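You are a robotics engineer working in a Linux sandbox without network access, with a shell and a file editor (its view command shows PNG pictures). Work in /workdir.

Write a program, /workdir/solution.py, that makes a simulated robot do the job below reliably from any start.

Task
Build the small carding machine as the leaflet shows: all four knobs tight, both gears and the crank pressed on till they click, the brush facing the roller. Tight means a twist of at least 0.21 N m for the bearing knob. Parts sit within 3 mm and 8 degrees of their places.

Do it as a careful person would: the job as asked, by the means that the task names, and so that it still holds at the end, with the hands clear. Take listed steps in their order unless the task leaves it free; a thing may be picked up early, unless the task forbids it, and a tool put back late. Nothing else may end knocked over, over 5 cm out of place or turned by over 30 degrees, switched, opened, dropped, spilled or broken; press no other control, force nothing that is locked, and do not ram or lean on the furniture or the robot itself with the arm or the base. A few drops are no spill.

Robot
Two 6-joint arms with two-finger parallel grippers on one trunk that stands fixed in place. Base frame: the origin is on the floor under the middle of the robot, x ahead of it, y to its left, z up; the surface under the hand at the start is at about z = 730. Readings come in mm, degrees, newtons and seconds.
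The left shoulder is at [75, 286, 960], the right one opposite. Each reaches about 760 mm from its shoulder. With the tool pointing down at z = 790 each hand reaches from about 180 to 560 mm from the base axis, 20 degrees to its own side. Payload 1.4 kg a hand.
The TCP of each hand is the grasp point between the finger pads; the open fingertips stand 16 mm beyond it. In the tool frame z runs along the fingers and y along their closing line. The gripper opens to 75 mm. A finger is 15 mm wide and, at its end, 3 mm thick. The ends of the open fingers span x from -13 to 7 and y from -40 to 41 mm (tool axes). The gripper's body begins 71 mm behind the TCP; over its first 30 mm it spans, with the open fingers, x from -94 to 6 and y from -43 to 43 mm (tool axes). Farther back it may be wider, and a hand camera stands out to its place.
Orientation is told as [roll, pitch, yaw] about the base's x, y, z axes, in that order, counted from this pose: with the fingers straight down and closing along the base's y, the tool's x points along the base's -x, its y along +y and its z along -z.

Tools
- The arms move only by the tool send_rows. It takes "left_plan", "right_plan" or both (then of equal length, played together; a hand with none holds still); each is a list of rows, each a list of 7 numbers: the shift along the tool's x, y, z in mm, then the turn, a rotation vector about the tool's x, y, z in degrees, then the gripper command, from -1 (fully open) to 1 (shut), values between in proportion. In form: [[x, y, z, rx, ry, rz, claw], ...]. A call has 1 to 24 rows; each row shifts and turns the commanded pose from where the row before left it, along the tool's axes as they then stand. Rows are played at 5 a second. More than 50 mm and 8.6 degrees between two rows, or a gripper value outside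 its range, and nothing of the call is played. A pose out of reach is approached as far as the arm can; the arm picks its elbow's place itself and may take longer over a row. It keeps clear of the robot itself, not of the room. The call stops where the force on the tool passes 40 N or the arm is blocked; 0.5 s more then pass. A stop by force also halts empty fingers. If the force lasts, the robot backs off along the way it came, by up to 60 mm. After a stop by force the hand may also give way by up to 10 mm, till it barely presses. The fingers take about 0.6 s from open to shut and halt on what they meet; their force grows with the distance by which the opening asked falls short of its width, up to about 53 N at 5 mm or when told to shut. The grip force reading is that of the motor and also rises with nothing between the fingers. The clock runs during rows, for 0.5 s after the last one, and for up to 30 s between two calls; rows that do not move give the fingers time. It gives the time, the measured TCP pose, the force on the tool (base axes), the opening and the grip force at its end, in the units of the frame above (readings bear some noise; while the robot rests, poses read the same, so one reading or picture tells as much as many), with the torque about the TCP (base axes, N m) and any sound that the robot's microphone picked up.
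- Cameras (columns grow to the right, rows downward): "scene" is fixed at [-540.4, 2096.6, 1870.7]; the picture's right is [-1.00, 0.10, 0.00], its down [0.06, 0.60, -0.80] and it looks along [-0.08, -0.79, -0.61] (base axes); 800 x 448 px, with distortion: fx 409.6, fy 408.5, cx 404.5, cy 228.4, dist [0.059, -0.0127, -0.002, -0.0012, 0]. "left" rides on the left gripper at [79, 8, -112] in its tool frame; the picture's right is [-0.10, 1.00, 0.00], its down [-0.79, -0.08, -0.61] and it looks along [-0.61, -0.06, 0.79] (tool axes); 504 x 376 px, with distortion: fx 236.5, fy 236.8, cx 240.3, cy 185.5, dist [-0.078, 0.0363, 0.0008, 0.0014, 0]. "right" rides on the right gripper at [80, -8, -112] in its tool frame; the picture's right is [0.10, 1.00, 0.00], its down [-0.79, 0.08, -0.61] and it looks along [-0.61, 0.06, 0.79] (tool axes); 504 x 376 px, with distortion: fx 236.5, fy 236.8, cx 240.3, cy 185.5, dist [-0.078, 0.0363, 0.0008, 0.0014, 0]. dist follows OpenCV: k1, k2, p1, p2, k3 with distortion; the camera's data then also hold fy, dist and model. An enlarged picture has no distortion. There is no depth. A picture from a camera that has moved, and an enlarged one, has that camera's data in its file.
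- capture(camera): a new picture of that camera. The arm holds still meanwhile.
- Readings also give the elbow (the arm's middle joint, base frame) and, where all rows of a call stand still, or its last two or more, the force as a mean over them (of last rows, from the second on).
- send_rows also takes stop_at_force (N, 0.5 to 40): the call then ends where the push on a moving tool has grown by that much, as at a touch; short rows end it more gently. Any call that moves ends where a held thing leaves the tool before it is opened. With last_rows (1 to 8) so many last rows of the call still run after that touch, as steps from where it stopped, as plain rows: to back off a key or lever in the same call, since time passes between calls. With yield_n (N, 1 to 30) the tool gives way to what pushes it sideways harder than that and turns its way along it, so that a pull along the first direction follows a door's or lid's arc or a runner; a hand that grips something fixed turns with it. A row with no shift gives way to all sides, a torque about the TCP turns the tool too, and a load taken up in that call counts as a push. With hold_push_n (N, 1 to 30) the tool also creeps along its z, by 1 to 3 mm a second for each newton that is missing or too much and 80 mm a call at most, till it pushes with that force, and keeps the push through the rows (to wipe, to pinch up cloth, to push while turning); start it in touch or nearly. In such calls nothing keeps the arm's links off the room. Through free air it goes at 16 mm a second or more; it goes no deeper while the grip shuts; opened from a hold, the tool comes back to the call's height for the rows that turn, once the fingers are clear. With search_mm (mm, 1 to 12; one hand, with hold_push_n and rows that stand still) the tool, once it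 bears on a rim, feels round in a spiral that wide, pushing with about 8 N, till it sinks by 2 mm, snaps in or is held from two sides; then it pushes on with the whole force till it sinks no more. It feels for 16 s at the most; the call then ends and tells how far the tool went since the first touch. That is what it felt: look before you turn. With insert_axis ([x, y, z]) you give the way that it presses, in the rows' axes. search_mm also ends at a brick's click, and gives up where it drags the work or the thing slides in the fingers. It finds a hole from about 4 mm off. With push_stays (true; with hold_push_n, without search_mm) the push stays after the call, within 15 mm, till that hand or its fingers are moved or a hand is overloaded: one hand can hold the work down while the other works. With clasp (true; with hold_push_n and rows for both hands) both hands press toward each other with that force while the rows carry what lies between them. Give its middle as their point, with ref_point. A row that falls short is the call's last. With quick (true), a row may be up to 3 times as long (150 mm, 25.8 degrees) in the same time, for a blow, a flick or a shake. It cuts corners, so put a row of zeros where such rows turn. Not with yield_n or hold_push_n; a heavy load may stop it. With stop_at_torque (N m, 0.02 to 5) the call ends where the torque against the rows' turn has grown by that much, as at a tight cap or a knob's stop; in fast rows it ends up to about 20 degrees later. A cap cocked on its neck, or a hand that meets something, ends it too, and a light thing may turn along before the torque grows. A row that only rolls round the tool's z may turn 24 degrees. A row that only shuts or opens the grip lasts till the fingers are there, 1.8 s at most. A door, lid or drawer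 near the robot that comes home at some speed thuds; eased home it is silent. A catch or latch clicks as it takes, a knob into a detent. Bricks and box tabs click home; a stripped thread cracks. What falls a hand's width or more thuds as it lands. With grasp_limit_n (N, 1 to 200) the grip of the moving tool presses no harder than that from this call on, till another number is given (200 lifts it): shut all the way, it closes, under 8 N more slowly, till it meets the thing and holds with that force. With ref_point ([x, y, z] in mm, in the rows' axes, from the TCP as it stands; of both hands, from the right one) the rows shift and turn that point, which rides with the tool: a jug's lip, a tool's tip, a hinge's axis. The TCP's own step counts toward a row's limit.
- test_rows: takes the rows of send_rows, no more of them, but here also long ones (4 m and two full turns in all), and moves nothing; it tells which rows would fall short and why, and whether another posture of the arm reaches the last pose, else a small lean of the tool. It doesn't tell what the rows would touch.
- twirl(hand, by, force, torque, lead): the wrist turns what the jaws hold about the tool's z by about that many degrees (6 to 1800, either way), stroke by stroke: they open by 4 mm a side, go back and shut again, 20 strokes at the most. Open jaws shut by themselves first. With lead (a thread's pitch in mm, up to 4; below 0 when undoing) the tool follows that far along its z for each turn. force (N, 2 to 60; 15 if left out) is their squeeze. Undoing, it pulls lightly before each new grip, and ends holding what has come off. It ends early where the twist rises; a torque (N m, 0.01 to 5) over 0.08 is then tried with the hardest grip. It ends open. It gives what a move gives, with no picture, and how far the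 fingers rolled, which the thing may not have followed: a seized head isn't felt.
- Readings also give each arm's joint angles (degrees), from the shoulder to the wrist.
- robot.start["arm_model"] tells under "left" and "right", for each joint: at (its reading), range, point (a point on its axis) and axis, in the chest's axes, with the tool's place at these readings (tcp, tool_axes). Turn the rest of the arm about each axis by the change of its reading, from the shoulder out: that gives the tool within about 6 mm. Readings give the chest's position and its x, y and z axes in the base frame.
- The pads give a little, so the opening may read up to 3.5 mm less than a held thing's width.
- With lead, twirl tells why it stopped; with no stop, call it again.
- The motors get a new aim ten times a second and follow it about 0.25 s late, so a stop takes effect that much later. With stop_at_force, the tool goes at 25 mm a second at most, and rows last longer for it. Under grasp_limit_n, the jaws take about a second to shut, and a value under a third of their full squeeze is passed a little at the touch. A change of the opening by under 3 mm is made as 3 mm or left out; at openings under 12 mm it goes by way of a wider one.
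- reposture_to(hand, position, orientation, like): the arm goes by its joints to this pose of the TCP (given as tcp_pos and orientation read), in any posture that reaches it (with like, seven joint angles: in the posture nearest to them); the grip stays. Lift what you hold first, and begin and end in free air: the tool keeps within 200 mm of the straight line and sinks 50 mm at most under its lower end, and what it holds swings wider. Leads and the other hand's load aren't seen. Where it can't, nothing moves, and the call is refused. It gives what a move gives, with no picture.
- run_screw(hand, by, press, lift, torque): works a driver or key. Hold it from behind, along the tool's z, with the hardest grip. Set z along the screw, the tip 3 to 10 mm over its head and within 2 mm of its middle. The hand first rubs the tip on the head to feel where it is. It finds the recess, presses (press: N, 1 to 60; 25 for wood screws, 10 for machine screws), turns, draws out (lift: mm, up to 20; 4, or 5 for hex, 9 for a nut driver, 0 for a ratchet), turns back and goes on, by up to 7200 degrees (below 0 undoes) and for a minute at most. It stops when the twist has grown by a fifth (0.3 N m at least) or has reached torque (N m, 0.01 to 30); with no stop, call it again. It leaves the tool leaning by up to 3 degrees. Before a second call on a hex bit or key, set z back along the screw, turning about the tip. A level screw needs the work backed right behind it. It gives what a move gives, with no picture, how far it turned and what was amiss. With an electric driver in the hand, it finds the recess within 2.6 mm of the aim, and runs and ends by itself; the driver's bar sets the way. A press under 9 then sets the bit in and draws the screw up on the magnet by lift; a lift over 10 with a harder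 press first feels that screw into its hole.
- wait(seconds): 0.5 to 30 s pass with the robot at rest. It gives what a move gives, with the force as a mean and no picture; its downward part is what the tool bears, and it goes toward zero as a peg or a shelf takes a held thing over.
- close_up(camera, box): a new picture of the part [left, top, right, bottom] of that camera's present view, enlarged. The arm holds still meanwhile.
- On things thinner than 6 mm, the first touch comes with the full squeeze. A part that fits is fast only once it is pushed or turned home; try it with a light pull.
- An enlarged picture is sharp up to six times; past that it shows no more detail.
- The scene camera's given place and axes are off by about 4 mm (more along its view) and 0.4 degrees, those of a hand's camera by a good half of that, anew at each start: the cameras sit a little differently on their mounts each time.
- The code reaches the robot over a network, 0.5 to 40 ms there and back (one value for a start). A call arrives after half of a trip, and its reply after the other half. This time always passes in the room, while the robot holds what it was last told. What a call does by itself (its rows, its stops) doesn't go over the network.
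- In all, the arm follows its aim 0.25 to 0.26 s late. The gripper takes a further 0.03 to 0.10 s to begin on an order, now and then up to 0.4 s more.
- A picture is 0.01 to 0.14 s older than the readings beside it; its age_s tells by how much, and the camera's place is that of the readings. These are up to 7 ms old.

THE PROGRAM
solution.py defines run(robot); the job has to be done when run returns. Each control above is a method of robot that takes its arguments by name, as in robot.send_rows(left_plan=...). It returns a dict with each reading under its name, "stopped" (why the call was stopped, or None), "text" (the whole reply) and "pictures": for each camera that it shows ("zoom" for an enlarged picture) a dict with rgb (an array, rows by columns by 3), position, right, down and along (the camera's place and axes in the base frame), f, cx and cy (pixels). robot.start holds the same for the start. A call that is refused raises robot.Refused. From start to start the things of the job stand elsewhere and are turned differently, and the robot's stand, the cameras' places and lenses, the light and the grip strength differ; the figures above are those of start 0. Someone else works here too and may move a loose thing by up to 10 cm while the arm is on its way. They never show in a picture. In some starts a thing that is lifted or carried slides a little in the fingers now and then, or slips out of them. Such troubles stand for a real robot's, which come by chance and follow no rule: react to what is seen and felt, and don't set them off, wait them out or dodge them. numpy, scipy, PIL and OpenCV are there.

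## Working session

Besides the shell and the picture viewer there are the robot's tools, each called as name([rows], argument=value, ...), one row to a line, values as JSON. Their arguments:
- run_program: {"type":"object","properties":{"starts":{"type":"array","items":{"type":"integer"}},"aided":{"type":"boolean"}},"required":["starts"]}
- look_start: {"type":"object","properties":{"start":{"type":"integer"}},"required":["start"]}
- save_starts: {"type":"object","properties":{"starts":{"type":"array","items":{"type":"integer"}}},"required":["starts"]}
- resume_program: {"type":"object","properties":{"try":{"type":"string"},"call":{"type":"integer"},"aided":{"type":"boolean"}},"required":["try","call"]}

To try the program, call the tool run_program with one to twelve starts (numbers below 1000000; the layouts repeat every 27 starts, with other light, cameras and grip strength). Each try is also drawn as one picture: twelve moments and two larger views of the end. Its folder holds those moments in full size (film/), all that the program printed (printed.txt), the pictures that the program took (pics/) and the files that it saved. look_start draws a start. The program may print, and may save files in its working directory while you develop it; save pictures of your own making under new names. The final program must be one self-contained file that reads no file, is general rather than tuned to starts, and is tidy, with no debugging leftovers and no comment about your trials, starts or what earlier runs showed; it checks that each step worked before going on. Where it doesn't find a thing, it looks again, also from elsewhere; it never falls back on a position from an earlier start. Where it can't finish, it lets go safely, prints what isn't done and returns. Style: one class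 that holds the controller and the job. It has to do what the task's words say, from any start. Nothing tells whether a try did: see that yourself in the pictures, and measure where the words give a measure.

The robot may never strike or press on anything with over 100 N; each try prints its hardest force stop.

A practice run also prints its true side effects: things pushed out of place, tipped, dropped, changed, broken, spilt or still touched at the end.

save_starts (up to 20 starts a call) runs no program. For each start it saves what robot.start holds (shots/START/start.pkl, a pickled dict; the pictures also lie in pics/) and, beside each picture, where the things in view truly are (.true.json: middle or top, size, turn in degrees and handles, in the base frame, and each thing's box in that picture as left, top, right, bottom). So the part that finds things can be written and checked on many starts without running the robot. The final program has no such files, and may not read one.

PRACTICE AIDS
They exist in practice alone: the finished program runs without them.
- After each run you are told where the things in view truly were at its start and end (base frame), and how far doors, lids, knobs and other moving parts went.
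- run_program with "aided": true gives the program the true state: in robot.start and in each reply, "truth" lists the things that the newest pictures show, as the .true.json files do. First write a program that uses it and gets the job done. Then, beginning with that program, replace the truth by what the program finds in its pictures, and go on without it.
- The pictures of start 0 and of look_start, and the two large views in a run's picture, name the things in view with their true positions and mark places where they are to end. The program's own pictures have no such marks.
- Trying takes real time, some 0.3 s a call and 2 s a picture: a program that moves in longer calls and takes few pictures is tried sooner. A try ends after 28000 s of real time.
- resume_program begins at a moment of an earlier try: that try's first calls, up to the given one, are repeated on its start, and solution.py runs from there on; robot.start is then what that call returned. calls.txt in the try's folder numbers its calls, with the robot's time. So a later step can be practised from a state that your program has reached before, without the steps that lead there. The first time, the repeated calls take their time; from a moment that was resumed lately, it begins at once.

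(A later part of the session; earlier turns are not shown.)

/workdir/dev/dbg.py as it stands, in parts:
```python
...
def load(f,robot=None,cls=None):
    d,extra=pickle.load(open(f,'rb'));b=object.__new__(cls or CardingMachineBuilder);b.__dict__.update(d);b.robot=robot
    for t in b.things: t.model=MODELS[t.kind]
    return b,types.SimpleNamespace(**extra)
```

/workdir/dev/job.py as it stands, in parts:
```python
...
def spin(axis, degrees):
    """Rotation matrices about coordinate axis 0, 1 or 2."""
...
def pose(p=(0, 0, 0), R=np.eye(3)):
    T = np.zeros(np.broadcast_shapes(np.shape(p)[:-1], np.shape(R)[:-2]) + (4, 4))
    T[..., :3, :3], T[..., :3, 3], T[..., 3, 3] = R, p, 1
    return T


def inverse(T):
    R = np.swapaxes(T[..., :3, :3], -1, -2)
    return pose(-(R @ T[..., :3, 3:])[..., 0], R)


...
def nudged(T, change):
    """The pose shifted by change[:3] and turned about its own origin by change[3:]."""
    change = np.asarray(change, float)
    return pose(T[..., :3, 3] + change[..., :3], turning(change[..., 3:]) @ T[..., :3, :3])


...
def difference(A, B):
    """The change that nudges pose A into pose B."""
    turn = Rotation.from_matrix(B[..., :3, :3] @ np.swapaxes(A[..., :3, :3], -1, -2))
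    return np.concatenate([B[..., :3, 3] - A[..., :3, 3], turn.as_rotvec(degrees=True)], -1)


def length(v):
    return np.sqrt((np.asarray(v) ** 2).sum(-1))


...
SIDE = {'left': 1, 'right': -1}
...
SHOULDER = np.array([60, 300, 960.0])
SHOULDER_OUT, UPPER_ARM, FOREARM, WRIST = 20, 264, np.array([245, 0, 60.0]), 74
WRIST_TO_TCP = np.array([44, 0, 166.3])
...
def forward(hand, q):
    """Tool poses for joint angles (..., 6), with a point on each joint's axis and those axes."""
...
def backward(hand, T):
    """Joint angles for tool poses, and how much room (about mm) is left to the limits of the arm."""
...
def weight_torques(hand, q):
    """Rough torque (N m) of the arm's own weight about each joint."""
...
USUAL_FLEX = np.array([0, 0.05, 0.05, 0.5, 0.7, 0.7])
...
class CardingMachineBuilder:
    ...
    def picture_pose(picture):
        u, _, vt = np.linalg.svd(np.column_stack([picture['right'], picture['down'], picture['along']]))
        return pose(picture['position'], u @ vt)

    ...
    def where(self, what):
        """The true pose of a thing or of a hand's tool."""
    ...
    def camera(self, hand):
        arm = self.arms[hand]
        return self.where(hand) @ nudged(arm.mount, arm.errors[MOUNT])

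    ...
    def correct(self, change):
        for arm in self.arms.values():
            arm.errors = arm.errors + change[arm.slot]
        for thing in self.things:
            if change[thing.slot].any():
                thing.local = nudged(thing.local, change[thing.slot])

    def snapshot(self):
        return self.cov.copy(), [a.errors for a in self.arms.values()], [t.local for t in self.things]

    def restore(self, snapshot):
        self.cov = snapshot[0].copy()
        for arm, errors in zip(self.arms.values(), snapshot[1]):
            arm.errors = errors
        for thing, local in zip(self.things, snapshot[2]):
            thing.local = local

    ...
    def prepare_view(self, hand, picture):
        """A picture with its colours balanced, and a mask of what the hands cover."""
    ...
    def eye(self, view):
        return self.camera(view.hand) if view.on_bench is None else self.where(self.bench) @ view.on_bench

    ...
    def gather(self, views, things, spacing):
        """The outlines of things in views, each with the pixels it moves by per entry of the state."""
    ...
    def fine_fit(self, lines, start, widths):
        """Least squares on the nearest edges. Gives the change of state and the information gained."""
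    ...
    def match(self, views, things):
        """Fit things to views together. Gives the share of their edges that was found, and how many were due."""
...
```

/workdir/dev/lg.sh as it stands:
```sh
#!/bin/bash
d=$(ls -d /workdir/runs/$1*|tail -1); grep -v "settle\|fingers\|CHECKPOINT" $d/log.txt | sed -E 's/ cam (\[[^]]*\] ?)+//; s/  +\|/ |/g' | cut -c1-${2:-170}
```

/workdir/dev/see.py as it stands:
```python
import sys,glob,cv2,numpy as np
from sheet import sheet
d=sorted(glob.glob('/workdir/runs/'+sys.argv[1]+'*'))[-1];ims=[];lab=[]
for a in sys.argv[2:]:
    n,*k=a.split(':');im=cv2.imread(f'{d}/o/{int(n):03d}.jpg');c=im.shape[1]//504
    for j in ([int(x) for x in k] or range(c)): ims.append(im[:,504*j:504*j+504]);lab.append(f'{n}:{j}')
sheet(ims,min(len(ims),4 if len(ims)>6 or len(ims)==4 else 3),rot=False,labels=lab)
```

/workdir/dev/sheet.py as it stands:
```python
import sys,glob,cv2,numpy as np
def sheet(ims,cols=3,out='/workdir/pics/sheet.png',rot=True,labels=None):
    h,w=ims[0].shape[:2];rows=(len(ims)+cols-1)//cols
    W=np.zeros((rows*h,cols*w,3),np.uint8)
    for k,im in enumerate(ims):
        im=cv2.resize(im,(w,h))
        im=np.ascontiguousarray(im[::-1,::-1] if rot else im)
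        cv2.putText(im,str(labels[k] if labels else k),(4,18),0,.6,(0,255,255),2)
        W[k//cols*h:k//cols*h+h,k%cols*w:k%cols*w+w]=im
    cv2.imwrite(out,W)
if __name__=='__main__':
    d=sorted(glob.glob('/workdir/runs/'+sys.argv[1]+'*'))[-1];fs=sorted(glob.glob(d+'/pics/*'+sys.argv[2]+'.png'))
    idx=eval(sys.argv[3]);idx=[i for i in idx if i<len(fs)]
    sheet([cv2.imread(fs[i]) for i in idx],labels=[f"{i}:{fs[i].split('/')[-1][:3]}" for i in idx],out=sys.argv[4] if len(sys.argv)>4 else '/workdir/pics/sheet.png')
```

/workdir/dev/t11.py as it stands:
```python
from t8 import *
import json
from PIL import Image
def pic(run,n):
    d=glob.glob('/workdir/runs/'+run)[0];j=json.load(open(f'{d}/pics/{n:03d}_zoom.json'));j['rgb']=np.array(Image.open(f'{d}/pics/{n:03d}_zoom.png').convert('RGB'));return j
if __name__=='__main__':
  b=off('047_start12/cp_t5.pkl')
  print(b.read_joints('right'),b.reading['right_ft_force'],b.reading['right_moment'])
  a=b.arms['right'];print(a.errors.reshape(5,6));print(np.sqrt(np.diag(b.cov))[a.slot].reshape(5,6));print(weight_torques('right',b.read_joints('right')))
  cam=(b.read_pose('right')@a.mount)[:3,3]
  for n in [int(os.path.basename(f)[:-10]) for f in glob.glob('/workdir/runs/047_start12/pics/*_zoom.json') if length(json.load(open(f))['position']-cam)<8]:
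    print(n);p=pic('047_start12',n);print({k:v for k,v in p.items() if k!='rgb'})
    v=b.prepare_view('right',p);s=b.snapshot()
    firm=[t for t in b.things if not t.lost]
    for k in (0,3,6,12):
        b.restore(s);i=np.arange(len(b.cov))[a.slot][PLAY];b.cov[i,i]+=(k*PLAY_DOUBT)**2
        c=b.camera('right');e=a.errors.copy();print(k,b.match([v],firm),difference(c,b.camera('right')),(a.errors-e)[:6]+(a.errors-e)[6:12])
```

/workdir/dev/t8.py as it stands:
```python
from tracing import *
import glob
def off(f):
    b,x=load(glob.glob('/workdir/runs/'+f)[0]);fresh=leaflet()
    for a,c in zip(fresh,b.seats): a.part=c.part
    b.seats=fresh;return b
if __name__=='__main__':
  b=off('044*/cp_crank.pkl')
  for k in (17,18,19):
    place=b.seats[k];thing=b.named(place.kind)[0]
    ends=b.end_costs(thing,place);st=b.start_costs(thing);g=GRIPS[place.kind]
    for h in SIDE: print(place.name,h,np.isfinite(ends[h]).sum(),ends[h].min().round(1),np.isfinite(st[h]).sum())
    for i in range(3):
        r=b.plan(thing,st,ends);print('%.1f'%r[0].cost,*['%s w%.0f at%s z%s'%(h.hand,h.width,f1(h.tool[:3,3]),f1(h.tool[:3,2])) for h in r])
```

View /workdir/pics/sheet.png

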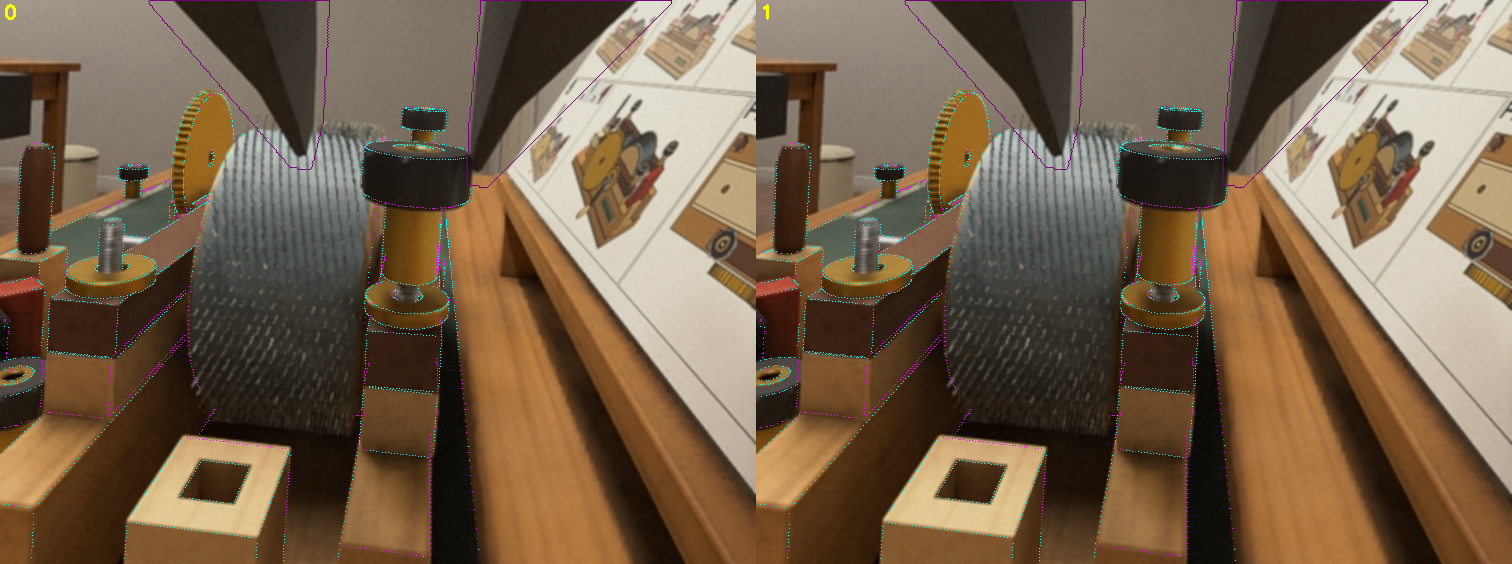

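```bash
cd /workdir/dev; cat > t13.py <<'E'
"""free camera poses for the pictures of a run"""
from t11 import *
import re
run,last,upto=sys.argv[1],sys.argv[2],int(sys.argv[3])
d='/workdir/runs/'+run
calls=[int(l.split()[0]) for l in open(d+'/calls.txt') if 'close_up' in l]
pics=sorted(int(os.path.basename(f)[:-10]) for f in glob.glob(d+'/pics/*_zoom.json'))
cps=sorted((load(f)[1].n,f) for f in glob.glob(d+'/cp_*.pkl'))
ref=off(run+'/cp_%s.pkl'%last);out=[]
for call,n in zip(calls,pics):
    if call>upto: break
    k=max([i for i,c in enumerate(cps) if c[0]<=call] or [0])
    b=off(run+'/'+os.path.basename(cps[k][1]));nx=off(run+'/'+os.path.basename(cps[min(k+1,len(cps)-1)][1]))
    b.log=lambda *a:None
    for t,u,r in zip(b.things,nx.things,ref.things):
        t.lost=t.lost or isinstance(t.parent,str) or isinstance(u.parent,str) or length(difference(b.where(t),nx.where(u))[:3])>25
    b.bench.local=ref.bench.local
    p=pic(run,n);res=[]
    for h in SIDE:
        b.arms[h].errors=ref.arms[h].errors.copy();b.arms[h].errors[PLAY]=0
    for h in SIDE:
        T=b.picture_pose(p)@inverse(b.arms[h].mount);q,room=backward(h,T)
        if room<-8 or length(difference(forward(h,q)[0],T))>1: continue
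        for hh,qq in ((h,q),(OTHER[h],backward(OTHER[h],pose([100,SIDE[OTHER[h]]*600,1100],DOWN))[0])):
            TT=forward(hh,qq)[0];b.reading[hh+'_tcp_pos']=TT[:3,3];b.reading[hh+'_orientation']=Rotation.from_matrix(TT[:3,:3]@DOWN.T).as_euler('xyz',degrees=True);b.reading[hh+'_joint angles']=np.insert(qq,2,0);b.reading[hh+'_width']=30
        s=b.snapshot();v=b.prepare_view(h,p);c=b.camera(h);i=np.arange(len(b.cov))[b.arms[h].slot][MOUNT]
        for dd in ([3,3,3,.7,.7,.7],[6,6,6,2,2,2]):
            b.cov=np.zeros_like(b.cov);b.cov[i,i]=np.square(dd)
            if dd[0]>3:
                lines=b.gather([v],[t for t in b.things if not t.lost],5)
                if not lines: break
                ch,learned=b.fine_fit(lines,np.zeros(len(b.cov)),(1.5,1,1));b.correct(ch);b.cov=b.cov-learned
            else: sup,mass=b.match([v],[t for t in b.things if not t.lost])
        R=b.where(h)[:3,:3];RR=np.kron(np.eye(2),R)
        res.append((sup,mass,h,q,b.camera(h),RR@b.cov[np.ix_(i,i)]@RR.T,difference(c,b.camera(h)),call,b.arms[h].mount));b.restore(s)
    if res:
        r=max(res,key=lambda r:r[0])
        if r[0]>.55 and r[1]>100: out.append(r);print(call,r[2],'%.2f %.0f'%r[:2],f1(r[3]),f1(r[6]),f1(np.sqrt(np.diag(r[5]))),flush=True)
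pickle.dump(out,open(f'cams_{run}.pkl','wb'))
E
time python3 t13.py 047_start12 t5 1300 > /tmp/t13a.txt 2>&1 & 
cd /workdir/dev; time python3 t13.py 047_start25 near_left_knob 1300 > /tmp/t13b.txt 2>&1; wait; tail -n 3 /tmp/t13a.txt /tmp/t13b.txt; wc -l /tmp/t13?.txt
```

```text
Still running in the background as job /tmp/bash_jobs.1000/1d04a1a6539c (pid 7299).
```

```bash
wc -l /tmp/t13?.txt; tail -n 2 /tmp/t13?.txt; uptime; ps aux | grep t13 | head
```

```text
  335 /tmp/t13a.txt
  271 /tmp/t13b.txt
  606 total
==> /tmp/t13a.txt <==
1251 left 0.79 190 [30.7 43.3 73.3 11.5 89.8 3.8] [0.9 0.5 1.9 -0.4 -0.5 -0.1] [0.5 0.3 0.5 0.1 0.2 0.1]
1261 left 0.79 179 [30.6 41.9 77.5 6.7 89.8 3.7] [0.9 -0.2 2.7 -0.5 -0.7 -0.2] [0.5 0.3 0.5 0.1 0.2 0.1]

==> /tmp/t13b.txt <==
1116 right 0.65 764 [39.1 33.2 94.4 32.8 68.8 -50.5] [0.9 -0.0 0.0 -0.2 0.1 0.1] [0.1 0.1 0.1 0.0 0.0 0.0]
1118 left 0.57 716 [15.5 10.3 131.7 -4.0 47.0 1.5] [0.6 -0.5 0.3 -0.0 -0.2 0.1] [0.2 0.1 0.2 0.0 0.0 0.0]
 03:35:02 up  4:48,  0 users,  load average: 3.95, 3.36, 1.91
agent     7329  0.0  0.0   4320  2668 ?        S    03:35   0:00 grep t13
```

```bash
sleep 45; awk '$2=="right"' /tmp/t13a.txt | cut -d']' -f1,2 | awk 'NR%3==0' | head -70
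```

```text
16 right 0.71 882 [4.5 32.5 72.0 54.9 53.8 -73.3] [1.2 2.0 -0.3 -0.3 0.2 0.2
41 right 0.68 359 [51.9 30.2 96.3 -6.8 99.9 79.3] [1.2 -1.1 -0.7 0.3 0.2 0.2
64 right 0.81 447 [51.9 30.2 96.4 -6.8 99.9 79.3] [1.4 -1.1 -0.5 0.2 0.2 0.2
93 right 0.95 132 [42.2 22.3 85.4 19.1 97.0 45.1] [6.3 -0.3 7.0 0.4 2.1 0.3
115 right 0.89 378 [42.2 22.2 85.4 19.1 97.0 45.1] [-0.6 0.3 -0.9 0.3 0.2 0.3
122 right 0.89 753 [48.9 19.2 62.3 59.6 96.0 53.6] [-1.5 0.2 0.5 -0.1 0.1 -0.0
137 right 0.76 403 [46.8 -6.7 121.7 6.1 69.7 -48.2] [2.8 -2.7 -0.8 0.5 0.1 -0.3
154 right 0.76 568 [25.4 55.2 58.7 18.5 40.5 -43.9] [-3.9 -1.3 -0.3 -0.1 0.0 0.1
163 right 0.72 590 [25.4 56.1 60.9 14.8 40.3 -43.9] [-4.0 -0.9 -0.4 -0.1 0.1 0.1
200 right 0.66 611 [49.3 13.7 93.1 22.0 96.5 6.0] [1.4 -1.8 0.6 0.1 0.2 -0.1
210 right 0.66 618 [49.3 13.7 93.1 22.0 96.5 6.0] [1.2 -1.8 0.4 0.1 0.1 -0.1
260 right 0.62 739 [43.9 26.7 74.6 39.2 91.8 -44.2] [0.8 0.7 0.1 -0.1 -0.2 0.1
289 right 0.89 876 [49.7 19.2 63.5 58.3 96.8 54.1] [-2.6 1.0 -0.6 0.1 0.0 0.2
302 right 0.62 1067 [41.0 14.2 87.4 32.4 82.8 -91.3] [-0.7 1.4 0.5 -0.0 -0.5 -0.2
340 right 0.75 610 [49.4 23.3 90.2 13.4 102.1 50.3] [-1.3 0.0 -1.4 -0.0 -0.3 -0.0
358 right 0.73 625 [49.5 23.4 90.1 13.4 102.1 50.3] [-0.8 -0.3 -1.3 0.0 -0.2 0.1
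367 right 0.86 202 [5.3 3.7 126.6 19.0 111.7 88.1] [0.2 4.6 0.9 0.6 0.5 -0.4
404 right 0.78 365 [34.2 41.4 63.9 23.4 78.3 23.4] [-2.3 0.2 -0.4 -0.1 -0.0 0.3
421 right 0.74 337 [34.1 41.4 63.4 23.5 78.2 23.4] [-2.7 0.3 -0.7 -0.2 -0.1 0.3
430 right 0.82 256 [26.2 17.8 105.4 44.3 117.3 84.7] [0.1 1.8 -0.8 0.1 -0.3 0.0
442 right 0.80 335 [12.4 25.5 124.0 1.6 97.1 12.9] [1.4 1.8 0.2 0.0 -0.0 0.0
474 right 0.68 299 [54.1 32.2 74.8 26.0 112.1 26.1] [-0.5 -0.0 -1.5 -0.2 0.0 0.4
498 right 0.84 1012 [34.9 -8.9 112.7 24.1 79.2 24.3] [0.8 -1.1 -0.7 0.4 -0.0 -0.2
526 right 0.88 366 [51.2 42.4 52.6 31.9 103.3 50.9] [-1.5 -1.7 -2.5 -0.0 -0.1 0.2
546 right 0.70 234 [53.3 28.5 132.5 -28.4 75.0 -20.5] [3.8 -2.5 0.8 0.0 0.8 0.0
559 right 0.55 532 [26.5 52.4 56.2 33.6 61.0 -44.9] [-4.2 -1.4 -0.2 -0.3 0.0 -0.2
601 right 0.84 757 [63.8 36.1 84.6 -0.7 107.7 -56.8] [1.1 1.1 -0.1 -0.2 -0.1 0.1
617 right 0.78 158 [31.7 6.4 147.6 -5.0 70.1 -43.3] [3.3 -1.0 -0.8 0.1 0.1 -0.0
632 right 0.65 913 [33.4 38.8 75.4 32.6 70.0 -41.1] [1.5 -0.3 0.7 -0.3 0.1 0.1
648 right 0.75 1156 [32.0 37.2 80.9 30.3 70.2 -42.5] [0.9 -0.2 0.1 -0.3 -0.1 0.1
684 right 0.70 792 [39.7 47.1 64.0 17.0 60.0 -101.8] [0.4 -2.6 1.3 -0.2 -0.2 -0.4
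772 right 0.77 344 [19.0 15.7 93.2 23.3 68.9 11.1] [0.1 -1.1 0.3 0.0 -0.0 -0.0
802 right 0.84 1065 [34.4 -9.3 113.2 23.9 78.6 24.0] [-0.4 -0.6 -1.2 0.3 0.1 -0.0
808 right 0.65 845 [4.7 34.7 70.0 55.5 53.0 -73.2] [0.4 1.9 -0.5 -0.3 0.3 0.3
831 right 0.70 834 [4.0 32.9 73.0 54.8 52.5 -75.1] [0.6 1.7 0.5 -0.3 0.1 0.3
845 right 0.90 581 [46.7 -0.2 97.9 57.8 89.4 53.2] [-1.9 -1.3 -0.2 0.3 -0.1 -0.1
851 right 0.94 229 [40.1 13.6 102.9 66.8 117.6 74.7] [1.4 0.8 0.2 0.3 -0.0 0.0
868 right 0.99 122 [-16.8 5.9 108.1 64.9 79.6 101.7] [2.5 7.2 1.1 -0.3 -0.2 0.4
886 right 0.86 803 [28.9 1.0 92.0 48.2 86.7 35.3] [-2.0 1.7 0.3 0.1 -0.1 0.1
900 right 0.84 704 [23.4 6.2 96.5 62.7 67.6 -77.6] [4.0 0.5 2.4 -0.4 -0.1 0.3
906 right 0.81 397 [-9.7 -2.5 113.6 58.3 76.9 -23.1] [1.0 0.6 -0.6 -0.2 0.3 -0.0
921 right 0.86 204 [11.8 29.4 74.3 59.2 97.2 -99.7] [3.8 6.0 -0.0 -0.4 0.1 0.4
955 right 0.63 679 [31.5 -0.2 97.7 36.6 88.6 -83.8] [1.4 -1.1 -0.4 0.4 -0.5 -0.1
994 right 0.59 631 [31.5 -0.3 97.6 36.6 88.6 -83.8] [0.8 -0.1 0.1 0.3 -0.5 -0.2
1029 right 0.57 693 [31.5 -0.3 97.5 36.5 88.6 -83.8] [0.2 -0.8 -0.2 0.4 -0.5 -0.2
1069 right 0.58 691 [31.5 -0.3 97.5 36.5 88.5 -83.8] [0.1 -1.3 -0.4 0.5 -0.5 -0.2
1095 right 0.90 645 [46.7 -0.5 97.4 57.5 89.7 53.5] [-2.1 0.3 0.4 0.2 0.0 0.2
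1101 right 0.92 212 [23.4 9.9 100.8 65.6 105.3 54.3] [1.4 2.1 0.4 0.2 -0.3 -0.2
1115 right 0.87 282 [-14.2 32.0 76.0 53.7 64.3 -27.0] [0.6 3.3 -1.1 0.0 0.4 0.5
1129 right 0.60 963 [41.2 40.7 57.8 58.1 100.7 -100.3] [-0.6 1.5 1.7 -0.2 -0.6 0.1
1282 right 0.85 1073 [34.3 -9.0 113.1 23.7 78.6 23.5] [-0.0 -0.7 -1.0 0.4 -0.0 -0.2
1288 right 0.86 912 [40.1 31.5 59.5 44.7 76.1 57.1] [-3.6 1.0 -0.6 -0.0 0.0 0.3
1295 right 0.86 663 [23.4 6.2 95.8 62.7 67.1 -77.5] [3.5 1.5 1.8 -0.4 -0.1 0.4
```

```bash
cd /workdir/dev; cat > t14.py <<'E'
from dbg import *
from scipy.optimize import least_squares
def fk(hand,q,extra):
    """true tool poses with small rigid errors inserted after each joint; extra (7,6) in the link's own frame"""
    side=SIDE[hand];n=len(q);I=np.eye(4)
    def E(k): return nudged(I,extra[k])
    T=pose(SHOULDER*[1,side,1])@E(0)@pose(R=spin(2,-side*q[:,0]))@pose([SHOULDER_OUT,0,0])@E(1)@pose(R=spin(1,q[:,1]))@pose([0,0,UPPER_ARM])@E(2)
    T=T@pose(R=spin(1,q[:,2]-90))@pose(FOREARM)@E(3)@pose(R=spin(1,q[:,3]))@pose([WRIST,0,0])@E(4)@pose(R=spin(2,side*(q[:,4]-90)))@E(5)
    return T@pose(R=spin(0,-side*q[:,5])@spin(1,90))@pose(WRIST_TO_TCP)
names=[f'off{j+1}' for j in range(6)]+[f'flex{j+1}' for j in range(6)]+[f'cam{j}' for j in 'xyzXYZ']+[f'E{k}{j}' for k in range(7) for j in 'xyzXYZ']+[f'gain{j+1}' for j in range(6)]+[f'sign{j+1}' for j in range(6)]
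def fit(data,hand,free):
    q=np.array([r[3] for r in data]);C=np.array([r[4] for r in data]);mount=data[0][8];tq=weight_torques(hand,q)
    W=np.array([np.linalg.inv(np.linalg.cholesky(r[5]+np.diag(np.square([.5]*3+[.12]*3)))) for r in data])
    idx=[names.index(n) for n in free]
    def res(x,raw=False):
        p=np.zeros(len(names));p[idx]=x
        qq=q+p[:6]+(USUAL_FLEX+p[6:12])*tq+p[60:66]*(q-q.mean(0))/100+p[66:72]*np.tanh(tq/.05)
        d=difference(fk(hand,qq,p[18:60].reshape(7,6))@nudged(mount,p[12:18]),C)
        return d if raw else np.r_[(W@d[...,None]).ravel(),x/30]
    s=least_squares(res,np.zeros(len(idx)),loss='soft_l1',f_scale=2)
    return s.cost/len(data),dict(zip(free,s.x.round(2).tolist())),res(s.x,True)
if __name__=='__main__':
  base=names[:6]+names[7:12]+names[12:24]
  for run in sys.argv[1:]:
    all_=pickle.load(open(f'cams_{run}.pkl','rb'))
    for hand in SIDE:
        data=[];
        for r in all_:
            if r[2]==hand and r[0]>.6 and r[1]>200 and not any(np.abs(r[3]-o[3]).max()<4 for o in data): data.append(r)
        free=list(base);c,p,d=fit(data,hand,free);print(run,hand,len(data),'cost %.2f'%c,np.median(np.abs(d),0))
        for it in range(3):
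            tr=sorted((fit(data,hand,free+[n])[0],n) for n in names if n not in free and not n.startswith('E6'))
            print('   ',[(n,round(c,2)) for c,n in tr[:5]]);free.append(tr[0][1])
        c,p,d=fit(data,hand,free);print('   ',p,np.median(np.abs(d),0))
E
time python3 t14.py 047_start12 047_start25
```

```text
047_start12 left 79 cost 4.65 [0.49 0.68 0.56 0.11 0.11 0.09]
    [('E1x', np.float64(4.33)), ('E3x', np.float64(4.37)), ('E3z', np.float64(4.37)), ('E4z', np.float64(4.52)), ('E5z', np.float64(4.52))]
    [('sign5', np.float64(4.2)), ('E3x', np.float64(4.27)), ('E3z', np.float64(4.27)), ('sign4', np.float64(4.28)), ('E4x', np.float64(4.29))]
    [('E3x', np.float64(4.15)), ('E3z', np.float64(4.15)), ('sign4', np.float64(4.16)), ('E4x', np.float64(4.16)), ('E5Y', np.float64(4.17))]
    {'off1': 1.23, 'off2': 0.45, 'off3': 0.13, 'off4': 1.74, 'off5': 0.35, 'off6': -2.06, 'flex2': -0.02, 'flex3': -0.09, 'flex4': -0.11, 'flex5': -0.45, 'flex6': 0.3, 'camx': -0.26, 'camy': 0.65, 'camz': 3.97, 'camX': -0.04, 'camY': -0.18, 'camZ': 0.58, 'E0x': 0.4, 'E0y': 1.78, 'E0z': -1.43, 'E0X': -0.14, 'E0Y': -1.02, 'E0Z': -1.27, 'E1x': -1.73, 'sign5': 0.18, 'E3x': -0.97} [0.43 0.65 0.46 0.13 0.1  0.08]
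047_start12 right 54 cost 8.03 [1.22 0.84 0.5  0.15 0.13 0.12]
    [('E2z', np.float64(6.83)), ('E1x', np.float64(7.24)), ('gain3', np.float64(7.6)), ('gain1', np.float64(7.63)), ('E3x', np.float64(7.67))]
    [('E1x', np.float64(6.59)), ('gain1', np.float64(6.61)), ('E2Z', np.float64(6.62)), ('E3x', np.float64(6.66)), ('E3z', np.float64(6.66))]
    [('E2Z', np.float64(6.38)), ('E1y', np.float64(6.42)), ('E2y', np.float64(6.42)), ('E3y', np.float64(6.42)), ('E4y', np.float64(6.42))]
    {'off1': -1.25, 'off2': -0.06, 'off3': -0.63, 'off4': 9.52, 'off5': -2.54, 'off6': -1.64, 'flex2': -0.0, 'flex3': 0.09, 'flex4': -0.07, 'flex5': 0.15, 'flex6': 0.35, 'camx': 2.34, 'camy': -0.98, 'camz': -3.0, 'camX': 0.1, 'camY': -0.39, 'camZ': 0.02, 'E0x': 7.56, 'E0y': -0.68, 'E0z': -1.49, 'E0X': -0.23, 'E0Y': 0.04, 'E0Z': -1.25, 'E2z': -3.37, 'E1x': -3.14, 'E2Z': -0.27} [0.74 0.77 0.53 0.12 0.12 0.1 ]
047_start25 left 75 cost 3.48 [0.54 0.55 0.39 0.1  0.11 0.09]
    [('E1x', np.float64(3.27)), ('E4z', np.float64(3.33)), ('E5z', np.float64(3.33)), ('E4Y', np.float64(3.33)), ('E3x', np.float64(3.35))]
    [('sign5', np.float64(3.21)), ('E2z', np.float64(3.23)), ('gain1', np.float64(3.24)), ('sign4', np.float64(3.24)), ('E4z', np.float64(3.25))]
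    [('E2z', np.float64(3.17)), ('gain1', np.float64(3.18)), ('sign4', np.float64(3.18)), ('gain5', np.float64(3.18)), ('E5Y', np.float64(3.18))]
    {'off1': 2.15, 'off2': 0.24, 'off3': -0.03, 'off4': -3.57, 'off5': 2.37, 'off6': 1.15, 'flex2': -0.01, 'flex3': -0.0, 'flex4': -0.23, 'flex5': -0.21, 'flex6': 0.58, 'camx': 0.98, 'camy': -0.7, 'camz': -0.82, 'camX': -0.25, 'camY': -0.14, 'camZ': 0.56, 'E0x': 14.36, 'E0y': 0.63, 'E0z': 1.29, 'E0X': -0.06, 'E0Y': -0.7, 'E0Z': -2.18, 'E1x': -1.86, 'sign5': 0.11, 'E2z': -0.66} [0.39 0.48 0.36 0.1  0.09 0.1 ]
047_start25 right 69 cost 5.35 [0.41 0.58 0.32 0.07 0.08 0.12]
    [('E2X', np.float64(5.31)), ('sign5', np.float64(5.32)), ('E5Y', np.float64(5.33)), ('gain4', np.float64(5.33)), ('E1x', np.float64(5.33))]
    [('E4x', np.float64(5.28)), ('E1x', np.float64(5.29)), ('sign5', np.float64(5.29)), ('E5Y', np.float64(5.29)), ('sign4', np.float64(5.3))]
    [('sign5', np.float64(5.26)), ('gain4', np.float64(5.27)), ('sign4', np.float64(5.27)), ('E1x', np.float64(5.27)), ('gain6', np.float64(5.27))]
    {'off1': -2.14, 'off2': -0.03, 'off3': 0.31, 'off4': -0.84, 'off5': -2.06, 'off6': 2.11, 'flex2': 0.0, 'flex3': -0.02, 'flex4': -0.19, 'flex5': -0.15, 'flex6': -0.13, 'camx': 0.37, 'camy': 0.58, 'camz': 0.25, 'camX': -0.05, 'camY': -0.07, 'camZ': 0.8, 'E0x': -11.97, 'E0y': -1.03, 'E0z': -2.16, 'E0X': 0.19, 'E0Y': -0.59, 'E0Z': -2.15, 'E2X': -0.08, 'E4x': -0.78, 'sign5': 0.08} [0.41 0.63 0.33 0.05 0.08 0.12]
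real	1m39.157s
user	2m49.057s
sys	0m0.058s
```

```bash
cd /workdir; for r in 047_start25 047_start12 046* 045* 044* 043* 040*; do for d in runs/$r; do echo $d; grep " real " $d/log.txt | sed -n '1p;$p'; done; done; cat /tmp/t10.txt | wc -l; nproc; free -m
```

```text
runs/047_start25
  36    74  real 76 {'close_up': 9, 'send_rows': 17}
1346  1810 real 1637 {'close_up': 153, 'send_rows': 1217}
runs/047_start12
  20    27  real 57 {'close_up': 4, 'send_rows': 6}
1665  2359 real 2371 {'close_up': 213, 'send_rows': 1747}
runs/046_start22
1114  1490 real 0 {}
1281  1683 real 137 {'send_rows': 92, 'close_up': 17}
runs/045_start22
1114  1490 real 0 {}
1114  1490 real 0 {}
runs/044_start22
1005  1357 real 0 {}
1114  1490 real 106 {'close_up': 10, 'send_rows': 82}
runs/043_start22
1041  1396 real 0 {}
1059  1414 real 8 {'send_rows': 5, 'close_up': 2}
runs/040_start22
1027  1377 real 0 {}
1070  1429 real 48 {'send_rows': 38, 'close_up': 4}
276
2
               total        used        free      shared  buff/cache   available
Mem:            3984         335        3406          13         472        3649
Swap:              0           0           0
```

```bash
cd /workdir; dev/lg.sh 047_start12 190 | awk '$1>=78 && $1<=345' | grep -v "real \|offset short \[-" | cut -c1-150 | head -120
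```

```text
  81   128  look#22 l| frame 0.00/0 | block 0.94/130 [-0.4 0.2 -0.2 0.1 -0.0 -0.1]
  81   128  plan block 5.8 left at[0.3 -8.1 11.2] z[-0.0 0.6 -0.8]
  81   128  > engage block far block
  87   138   look#23 lr| frame 0.81/466 | block 0.87/221 [-0.6 -0.3 0.7 -0.6 -0.2 0.5]
  94   140   look#24 rrllr| frame 0.86/729 | block 0.88/574 [-0.1 -0.0 -0.3 -0.7 -0.0 0.5]
  99   150   stir 1.5 [-1.4 -0.3 2.8 -0.1 0.1 -0.1] -> [0.4 1.2 2.9 -0.2 0.2 0.2]
 101   156   stir 3 [-0.7 -0.9 3.0 -0.2 0.1 0.1] -> [-0.1 -0.6 2.9 -0.3 0.1 -0.1]
 104   157   look#25 lr| frame 0.77/454 | block 0.91/207 [0.0 -0.2 0.0 0.2 0.2 0.0]
 104   157   offset short [46.7 46.3] entry 47 aside [4.1 3.4]
 117   165   look#26 rrllr| frame 0.82/651 | block 0.42/570 [-0.1 -0.1 -0.1 0.0 0.0 0.0]
 117   165   look#27 rrllr| frame 0.81/664 | block 0.52/636 [7.8 -2.8 4.2 0.3 -0.3 0.0]
 117   165  > recover
 120   176   > find_frame
 122   179    look#28 r| frame 0.93/417 | block 0.00/0 [-0.0 -0.0 -0.0 -0.0 0.0 0.0]
 124   182    look#29 r| frame 0.96/352 | block 0.00/0 [0.0 0.0 0.0 -0.0 0.0 -0.0]
 124   182    frame at [-0.2 -0.2 0.1 0.1 -0.1 0.0]
 124   182  offset short [131.7 219.0] entry 47 aside [386.9 416.9]
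 125   182  look#30 l| frame 0.90/141 | block 0.37/146 [-0.0 0.0 -0.0 -0.0 -0.0 -0.0]
 125   182  look#31 l| frame 0.90/140 | block 0.92/119 [-7.4 2.6 -4.9 -0.2 0.3 0.4]
 125   182  plan block 13.6 left at[0.8 8.3 10.6] z[-0.0 -0.6 -0.8] right at[-0.0 -68.0 7.5] z[0.0 0.9 -0.5]
 125   182  > hand_over block
 127   194   > grasp block
 133   201    look#32 lr| frame 0.83/100 | block 0.94/139 [0.1 0.2 0.4 0.4 0.1 -0.6]
 137   204    look#33 lr| frame 0.84/69 | block 0.85/117 [0.1 -0.0 -0.1 0.0 0.1 0.0]
 143   209  look#34 r| frame 0.87/57 | block 0.87/11 [-0.4 -0.6 -0.6 0.7 0.0 0.5]
 143   209  plan block 2.3 right at[0.3 -67.0 6.2] z[-0.0 0.9 -0.5]
 143   209  > engage block far block
 148   217   look#35 lr| frame 0.73/464 | block 0.91/114 [2.9 1.6 -3.7 -0.5 0.0 -1.4]
 156   219   look#36 rrlllr| frame 0.75/1189 | block 0.82/335 [-1.4 0.8 1.7 -0.3 -0.1 0.2]
 163   226   look#37 lr| frame 0.69/516 | block 0.90/107 [0.3 -0.1 -0.2 0.1 -0.1 -0.2]
 163   226   offset short [39.0 39.5] entry 47 aside [0.3 0.4]
 164   229  > release block frame
 166   231  > review block far block
 168   231   look#38 lr| frame 0.71/596 | block 0.90/107 [0.0 0.0 0.0 0.0 0.0 0.0]
 168   231 > mount near block
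 168   231  > inspect block
 170   236   look#39 l| frame 0.00/0 | block 0.94/250 [0.0 0.0 0.0 -0.1 -0.0 -0.0]
 172   238   look#40 l| frame 0.00/0 | block 0.88/292 [0.0 0.1 -0.1 -0.2 0.0 0.0]
 172   238   find block True 0.93 [544.4 375.5 750.7] up [-0.0 -0.0 1.0]
 172   238  plan block 2.8 left at[0.0 5.1 14.1] z[-0.0 -0.3 -0.9]
 172   238  > grasp block
 176   245   look#41 l| frame 0.81/16 | block 0.96/135 [-0.8 0.3 0.5 -0.4 0.2 0.0]
 184   251   look#42 l| frame 0.91/9 | block 0.95/153 [-0.6 0.3 -0.1 -0.1 -0.0 0.1]
 189   255  look#43 l| frame 0.92/13 | block 0.95/94 [0.2 -0.4 -0.4 0.2 0.0 -0.2]
 189   255  plan block 1.1 left at[0.4 4.1 14.1] z[0.0 -0.3 -0.9]
 189   255  > engage block near block
 196   269   look#44 lr| frame 0.87/312 | block 0.94/201 [-1.3 0.0 1.6 -0.9 -0.2 0.4]
 202   270   look#45 rrllr| frame 0.80/709 | block 0.88/545 [0.1 0.0 -0.5 -0.2 0.0 0.0]
 210   277   look#46 lr| frame 0.86/316 | block 0.95/182 [0.0 0.0 0.2 0.1 -0.1 0.1]
 210   277   offset short [40.6 40.2] entry 47 aside [1.0 0.8]
 211   280  > release block frame
 213   283  > review block near block
 215   283   look#47 lr| frame 0.64/424 | block 0.95/182 [0.0 0.0 0.0 0.0 0.0 0.0]
 215   283  offset short [0.6 0.1] entry 47 aside [0.9 0.4]
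 215   283 > mount large roller
 215   283  plan large roller 2.2 left at[0.0 -16.8 26.3] z[0.0 0.2 -1.0]
 215   283  > grasp large roller
 219   289   look#48 l| frame 0.84/60 | large roller 0.68/88 [-0.1 0.5 -0.0 -0.0 -0.4 -0.9]
 222   292   look#49 l| frame 0.77/24 | large roller 0.72/77 [0.0 -0.0 -0.3 -0.0 -0.0 -0.1]
 226   295  look#50 l| frame 0.80/22 | large roller 0.76/78 [0.8 -0.5 0.0 -0.2 0.7 0.4]
 226   295  plan large roller 1.4 left at[0.7 -16.7 25.9] z[-0.0 0.2 -1.0]
 226   295  > engage large roller large roller
 232   307   look#51 lr| frame 0.55/189 | large roller 0.59/98 [-0.4 0.1 0.0 0.0 -0.5 -0.4]
 245   313   look#52 rrlllr| frame 0.56/355 | large roller 0.73/427 [-0.2 0.1 -0.5 0.0 0.1 -0.2]
 252   324   stir 1.5 [0.2 -0.7 -1.4 -0.1 -0.2 0.1] -> [-0.2 0.5 -2.1 0.3 0.4 -0.0]
 255   325   look#53 lr| frame 0.57/203 | large roller 0.58/89 [0.4 0.1 0.2 -0.1 0.2 -0.0]
 256   327  > release large roller frame
 258   329  > review large roller large roller
 260   329   look#54 lr| frame 0.42/335 | large roller 0.58/89 [0.0 0.0 0.0 0.0 0.0 0.0]
 260   329 > mount small roller
 260   329  plan small roller 11.2 left at[-64.0 4.5 5.3] z[0.5 -0.6 -0.7]
 260   329  > grasp small roller
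 266   342   look#55 l| frame 0.61/84 | small roller 0.89/37 [0.6 -0.3 -0.5 0.0 0.7 -0.5]
 271   347   look#56 l| frame 0.37/47 | small roller 0.88/27 [0.1 -0.3 0.0 -0.1 -0.1 -0.3]
 276   350  look#57 l| frame 0.42/49 | small roller 0.85/4 [0.0 0.0 0.0 0.0 0.0 0.0]
 276   350  plan small roller 3.1 left at[-64.3 3.6 4.3] z[0.5 -0.6 -0.7]
 276   350  > engage small roller small roller
 282   362   look#58 lr| frame 0.79/170 | small roller 0.30/52 [0.0 0.0 0.0 0.0 0.0 0.0]
 282   362   look#59 lr| frame 0.80/170 | small roller 0.54/62 [-23.3 -0.6 6.5 0.5 -5.6 1.2]
 282   362  > recover
 285   372   > find_frame
 287   376    look#60 r| frame 0.90/261 | small roller 0.00/0 [0.0 -0.0 0.0 -0.0 -0.0 -0.0]
 289   378    look#61 r| frame 0.93/322 | small roller 0.00/0 [-0.0 -0.0 -0.0 -0.0 -0.0 -0.0]
 289   378    frame at [-0.3 -0.2 0.1 0.0 -0.1 0.0]
 289   378  offset short [171.4 157.9] entry 6 aside [249.0 250.6]
 290   378  look#62 l| frame 0.89/91 | small roller 0.09/26 [-0.0 -0.0 0.0 0.0 -0.0 0.0]
 290   378  look#63 l| frame 0.89/89 | small roller 0.47/10 [5.5 -4.4 9.9 -1.2 7.3 2.5]
 290   378  > recover
 291   385   > find_frame
 293   389    look#64 r| frame 0.91/260 | small roller 0.00/0 [-0.0 0.0 0.0 0.0 0.0 -0.0]
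 295   391    look#65 r| frame 0.91/257 | small roller 0.00/0 [-0.0 0.0 0.0 0.0 0.0 -0.0]
 295   391    frame at [-0.2 -0.1 0.1 -0.0 -0.1 0.1]
 295   391  offset short [164.8 141.3] entry 6 aside [247.7 249.4]
 296   391  look#66 l| frame 0.88/96 | small roller 0.43/25 [-0.0 -0.0 -0.0 0.0 -0.0 0.0]
 296   391  look#67 l| frame 0.88/97 | small roller 0.62/12 [-1.7 0.6 1.5 -0.5 -0.4 -0.4]
 296   391  plan small roller 0.5 left at[-90.5 1.3 9.1] z[0.5 -0.0 -0.9]
 296   391  > engage small roller small roller
 302   407   look#68 lr| frame 0.80/287 | small roller 0.31/67 [-0.0 0.0 -0.0 -0.0 0.0 -0.0]
 302   407   look#69 lr| frame 0.79/312 | small roller 0.35/55 [-0.0 -0.0 -0.0 0.0 0.0 -0.0]
 302   407  > recover
 305   418   > find_frame
 307   422    look#70 r| frame 0.93/266 | small roller 0.00/0 [0.0 0.0 0.0 0.0 -0.0 -0.0]
 309   423    look#71 r| frame 0.91/258 | small roller 0.00/0 [0.0 0.0 0.0 0.0 -0.0 -0.0]
 309   423    frame at [-0.1 -0.3 0.1 0.1 -0.1 0.2]
 309   423   > put_down small roller
 311   430    look#72 l| frame 0.00/0 | small roller 0.58/26 [-8.6 3.8 -2.2 -0.8 -0.1 -1.7]
 313   432    > release small roller bench
 315   435  > inspect small roller
 318   438   look#73 l| frame 0.00/0 | small roller 0.09/138 [0.0 0.0 0.0 0.0 0.0 0.0]
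 320   442   look#74 l| frame 0.00/0 | small roller 0.08/190 [0.0 0.0 0.0 0.0 0.0 0.0]
 320   442   find small roller True 0.78 [600.2 332.9 764.3] up [0.1 -0.5 -0.9]
 320   442  plan small roller 2.4 left at[0.0 19.0 -14.1] z[0.0 -0.6 0.8]
 320   442  > grasp small roller
 325   452   look#75 l| frame 0.00/0 | small roller 0.67/93 [0.4 -0.1 -0.1 -0.0 -0.9 0.5]
 328   455   look#76 l| frame 0.00/0 | small roller 0.65/65 [-0.1 0.4 0.7 0.9 -0.2 0.5]
 333   459  look#77 l| frame 0.00/0 | small roller 0.80/42 [-1.2 -0.0 -0.0 0.7 -1.1 0.1]
 333   459  plan small roller 1.3 left at[0.3 21.4 -17.7] z[-0.0 -0.6 0.8]
 333   459  > engage small roller small roller
 340   474   look#78 lr| frame 0.78/218 | small roller 0.72/83 [0.5 0.1 0.2 -1.0 0.5 0.3]
```

```bash
cd /workdir; python3 dev/see.py 047_start12 24 26:0 26:1 26:2
```

```text
(no output)
```

View /workdir/pics/sheet.png

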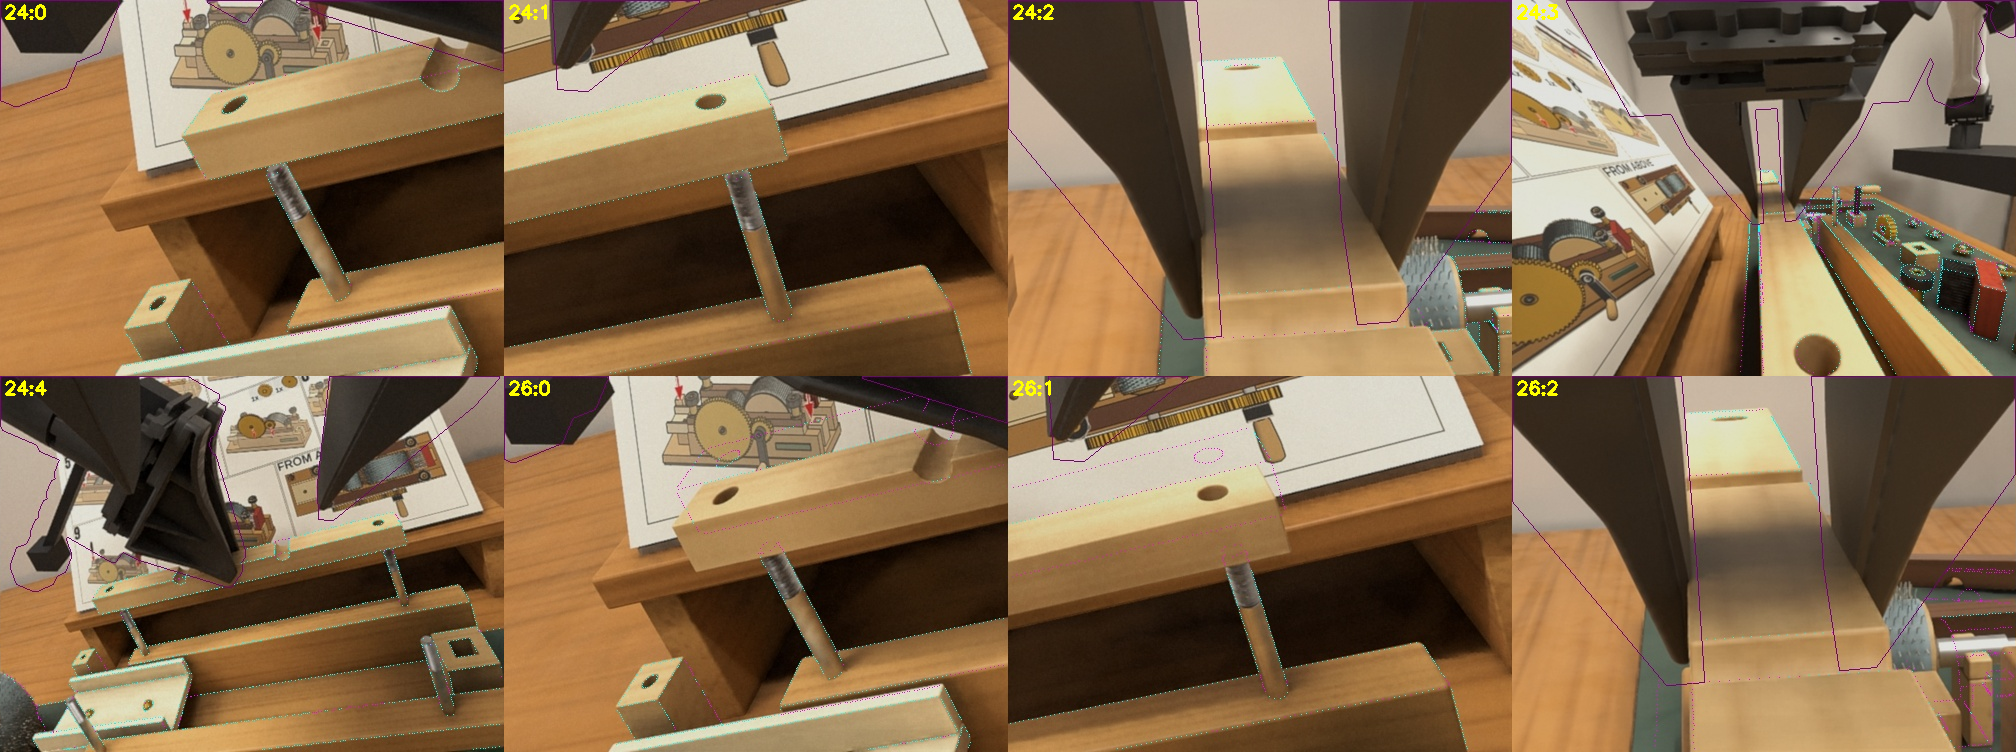

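```bash
cd /workdir; awk '$1>=86 && $1<=126' runs/047_start12/log.txt | cut -c1-230; cd dev; python3 - <<'E'
from t8 import *
b=off('047_start12/cp_t1.pkl')
print({k:v for k,v in b.reading.items() if k.startswith('left')})
print(b.arms['left'].sag, b.arms['left'].errors.reshape(5,6))
E
python3 see.py 047_start12 25 26:3 26:4 27:0 27:4 31
```

```text
  87   138   look#23 lr cam [-1.4 -0.6 -0.6] [0.2 -1.0 -0.7] | frame 0.81/466  | block 0.87/221 [-0.6 -0.3 0.7 -0.6 -0.2 0.5]
  89   140   settle left 2 miss [1.0 0.6 -1.1 1.6 0.5 -0.7]
  94   140   look#24 rrllr cam [-0.5 0.1 0.2] [-1.2 -0.9 -0.6] | frame 0.86/729  | block 0.88/574 [-0.1 -0.0 -0.3 -0.7 -0.0 0.5]
  97   144   settle left 3 miss [-0.5 0.5 0.5 -0.0 0.4 0.4]
  99   150   stir 1.5 [-1.4 -0.3 2.8 -0.1 0.1 -0.1] -> [0.4 1.2 2.9 -0.2 0.2 0.2]
 101   156   stir 3 [-0.7 -0.9 3.0 -0.2 0.1 0.1] -> [-0.1 -0.6 2.9 -0.3 0.1 -0.1]
 104   157   look#25 lr cam [-1.5 -0.3 -0.3] [0.1 -0.3 0.2] | frame 0.77/454  | block 0.91/207 [0.0 -0.2 0.0 0.2 0.2 0.0]
 104   157   offset short [46.7 46.3] entry 47 aside [4.1 3.4]
 112   165   settle left 7 miss [4.3 0.0 4.8 4.2 0.1 4.7]
 117   165   look#26 rrllr cam [0.3 -0.8 -0.1] [-2.2 -2.5 0.7] | frame 0.82/651  | block 0.42/570 [-0.1 -0.1 -0.1 0.0 0.0 0.0]
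 117   165   look#27 rrllr cam [0.0 -0.2 -0.0] [-0.1 -1.9 -0.7] | frame 0.81/664  | block 0.52/636 [7.8 -2.8 4.2 0.3 -0.3 0.0]
 117   165   TROUBLE the block is not seen in the fingers
 117   165   CHECKPOINT t1
 117   165  > recover
 120   176   > find_frame
 122   179    look#28 r cam [-1.5 0.7 -0.3] | frame 0.93/417  | block 0.00/0 [-0.0 -0.0 -0.0 -0.0 0.0 0.0]
 124   182    look#29 r cam [0.1 -1.0 -0.8] | frame 0.96/352  | block 0.00/0 [0.0 0.0 0.0 -0.0 0.0 -0.0]
 124   182    frame at [-0.2 -0.2 0.1 0.1 -0.1 0.0]
 124   182  real 156 {'close_up': 17, 'send_rows': 70}
 124   182  CHECKPOINT far block again
 124   182  offset short [131.7 219.0] entry 47 aside [386.9 416.9]
 125   182  look#30 l cam [0.4 0.4 0.2] | frame 0.90/141  | block 0.37/146 [-0.0 0.0 -0.0 -0.0 -0.0 -0.0]
 125   182  look#31 l cam [0.1 0.1 0.0] | frame 0.90/140  | block 0.92/119 [-7.4 2.6 -4.9 -0.2 0.3 0.4]
 125   182  plan block 13.6 left at[0.8 8.3 10.6] z[-0.0 -0.6 -0.8] right at[-0.0 -68.0 7.5] z[0.0 0.9 -0.5]
 125   182  > hand_over block
{'left_tcp_pos': [577.6, 112.6, 886.6], 'left_orientation': [-0.2, -41.0, -88.0], 'left_ft_force': [3.6, -0.6, -1.6], 'left_moment': [-0.02, 0.01, 0.0], 'left_width': 17.2, 'left_finger_force': 50.6, 'left_joint angles': [12.2, 69.3, 0.0, 20.6, 78.2, 50.5, -71.5], 'left_elbow': [321.1, 243.9, 1053.2], "left joints allow a turn about the tool's z of": [40.0, 0.0]}
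[ 0.09 -1.48  2.17 -0.96 -0.2   0.19] [[ 1.97 -0.3   0.06  1.84  0.35 -2.52]
 [ 0.45 -0.    0.08  0.31  0.29  0.28]
 [ 0.    0.01  0.01 -0.03  0.42 -0.02]
 [-0.77  1.94 -0.05 -0.04 -0.9  -0.71]
 [ 0.01 -0.89  5.81  0.04 -0.27  0.15]]
```

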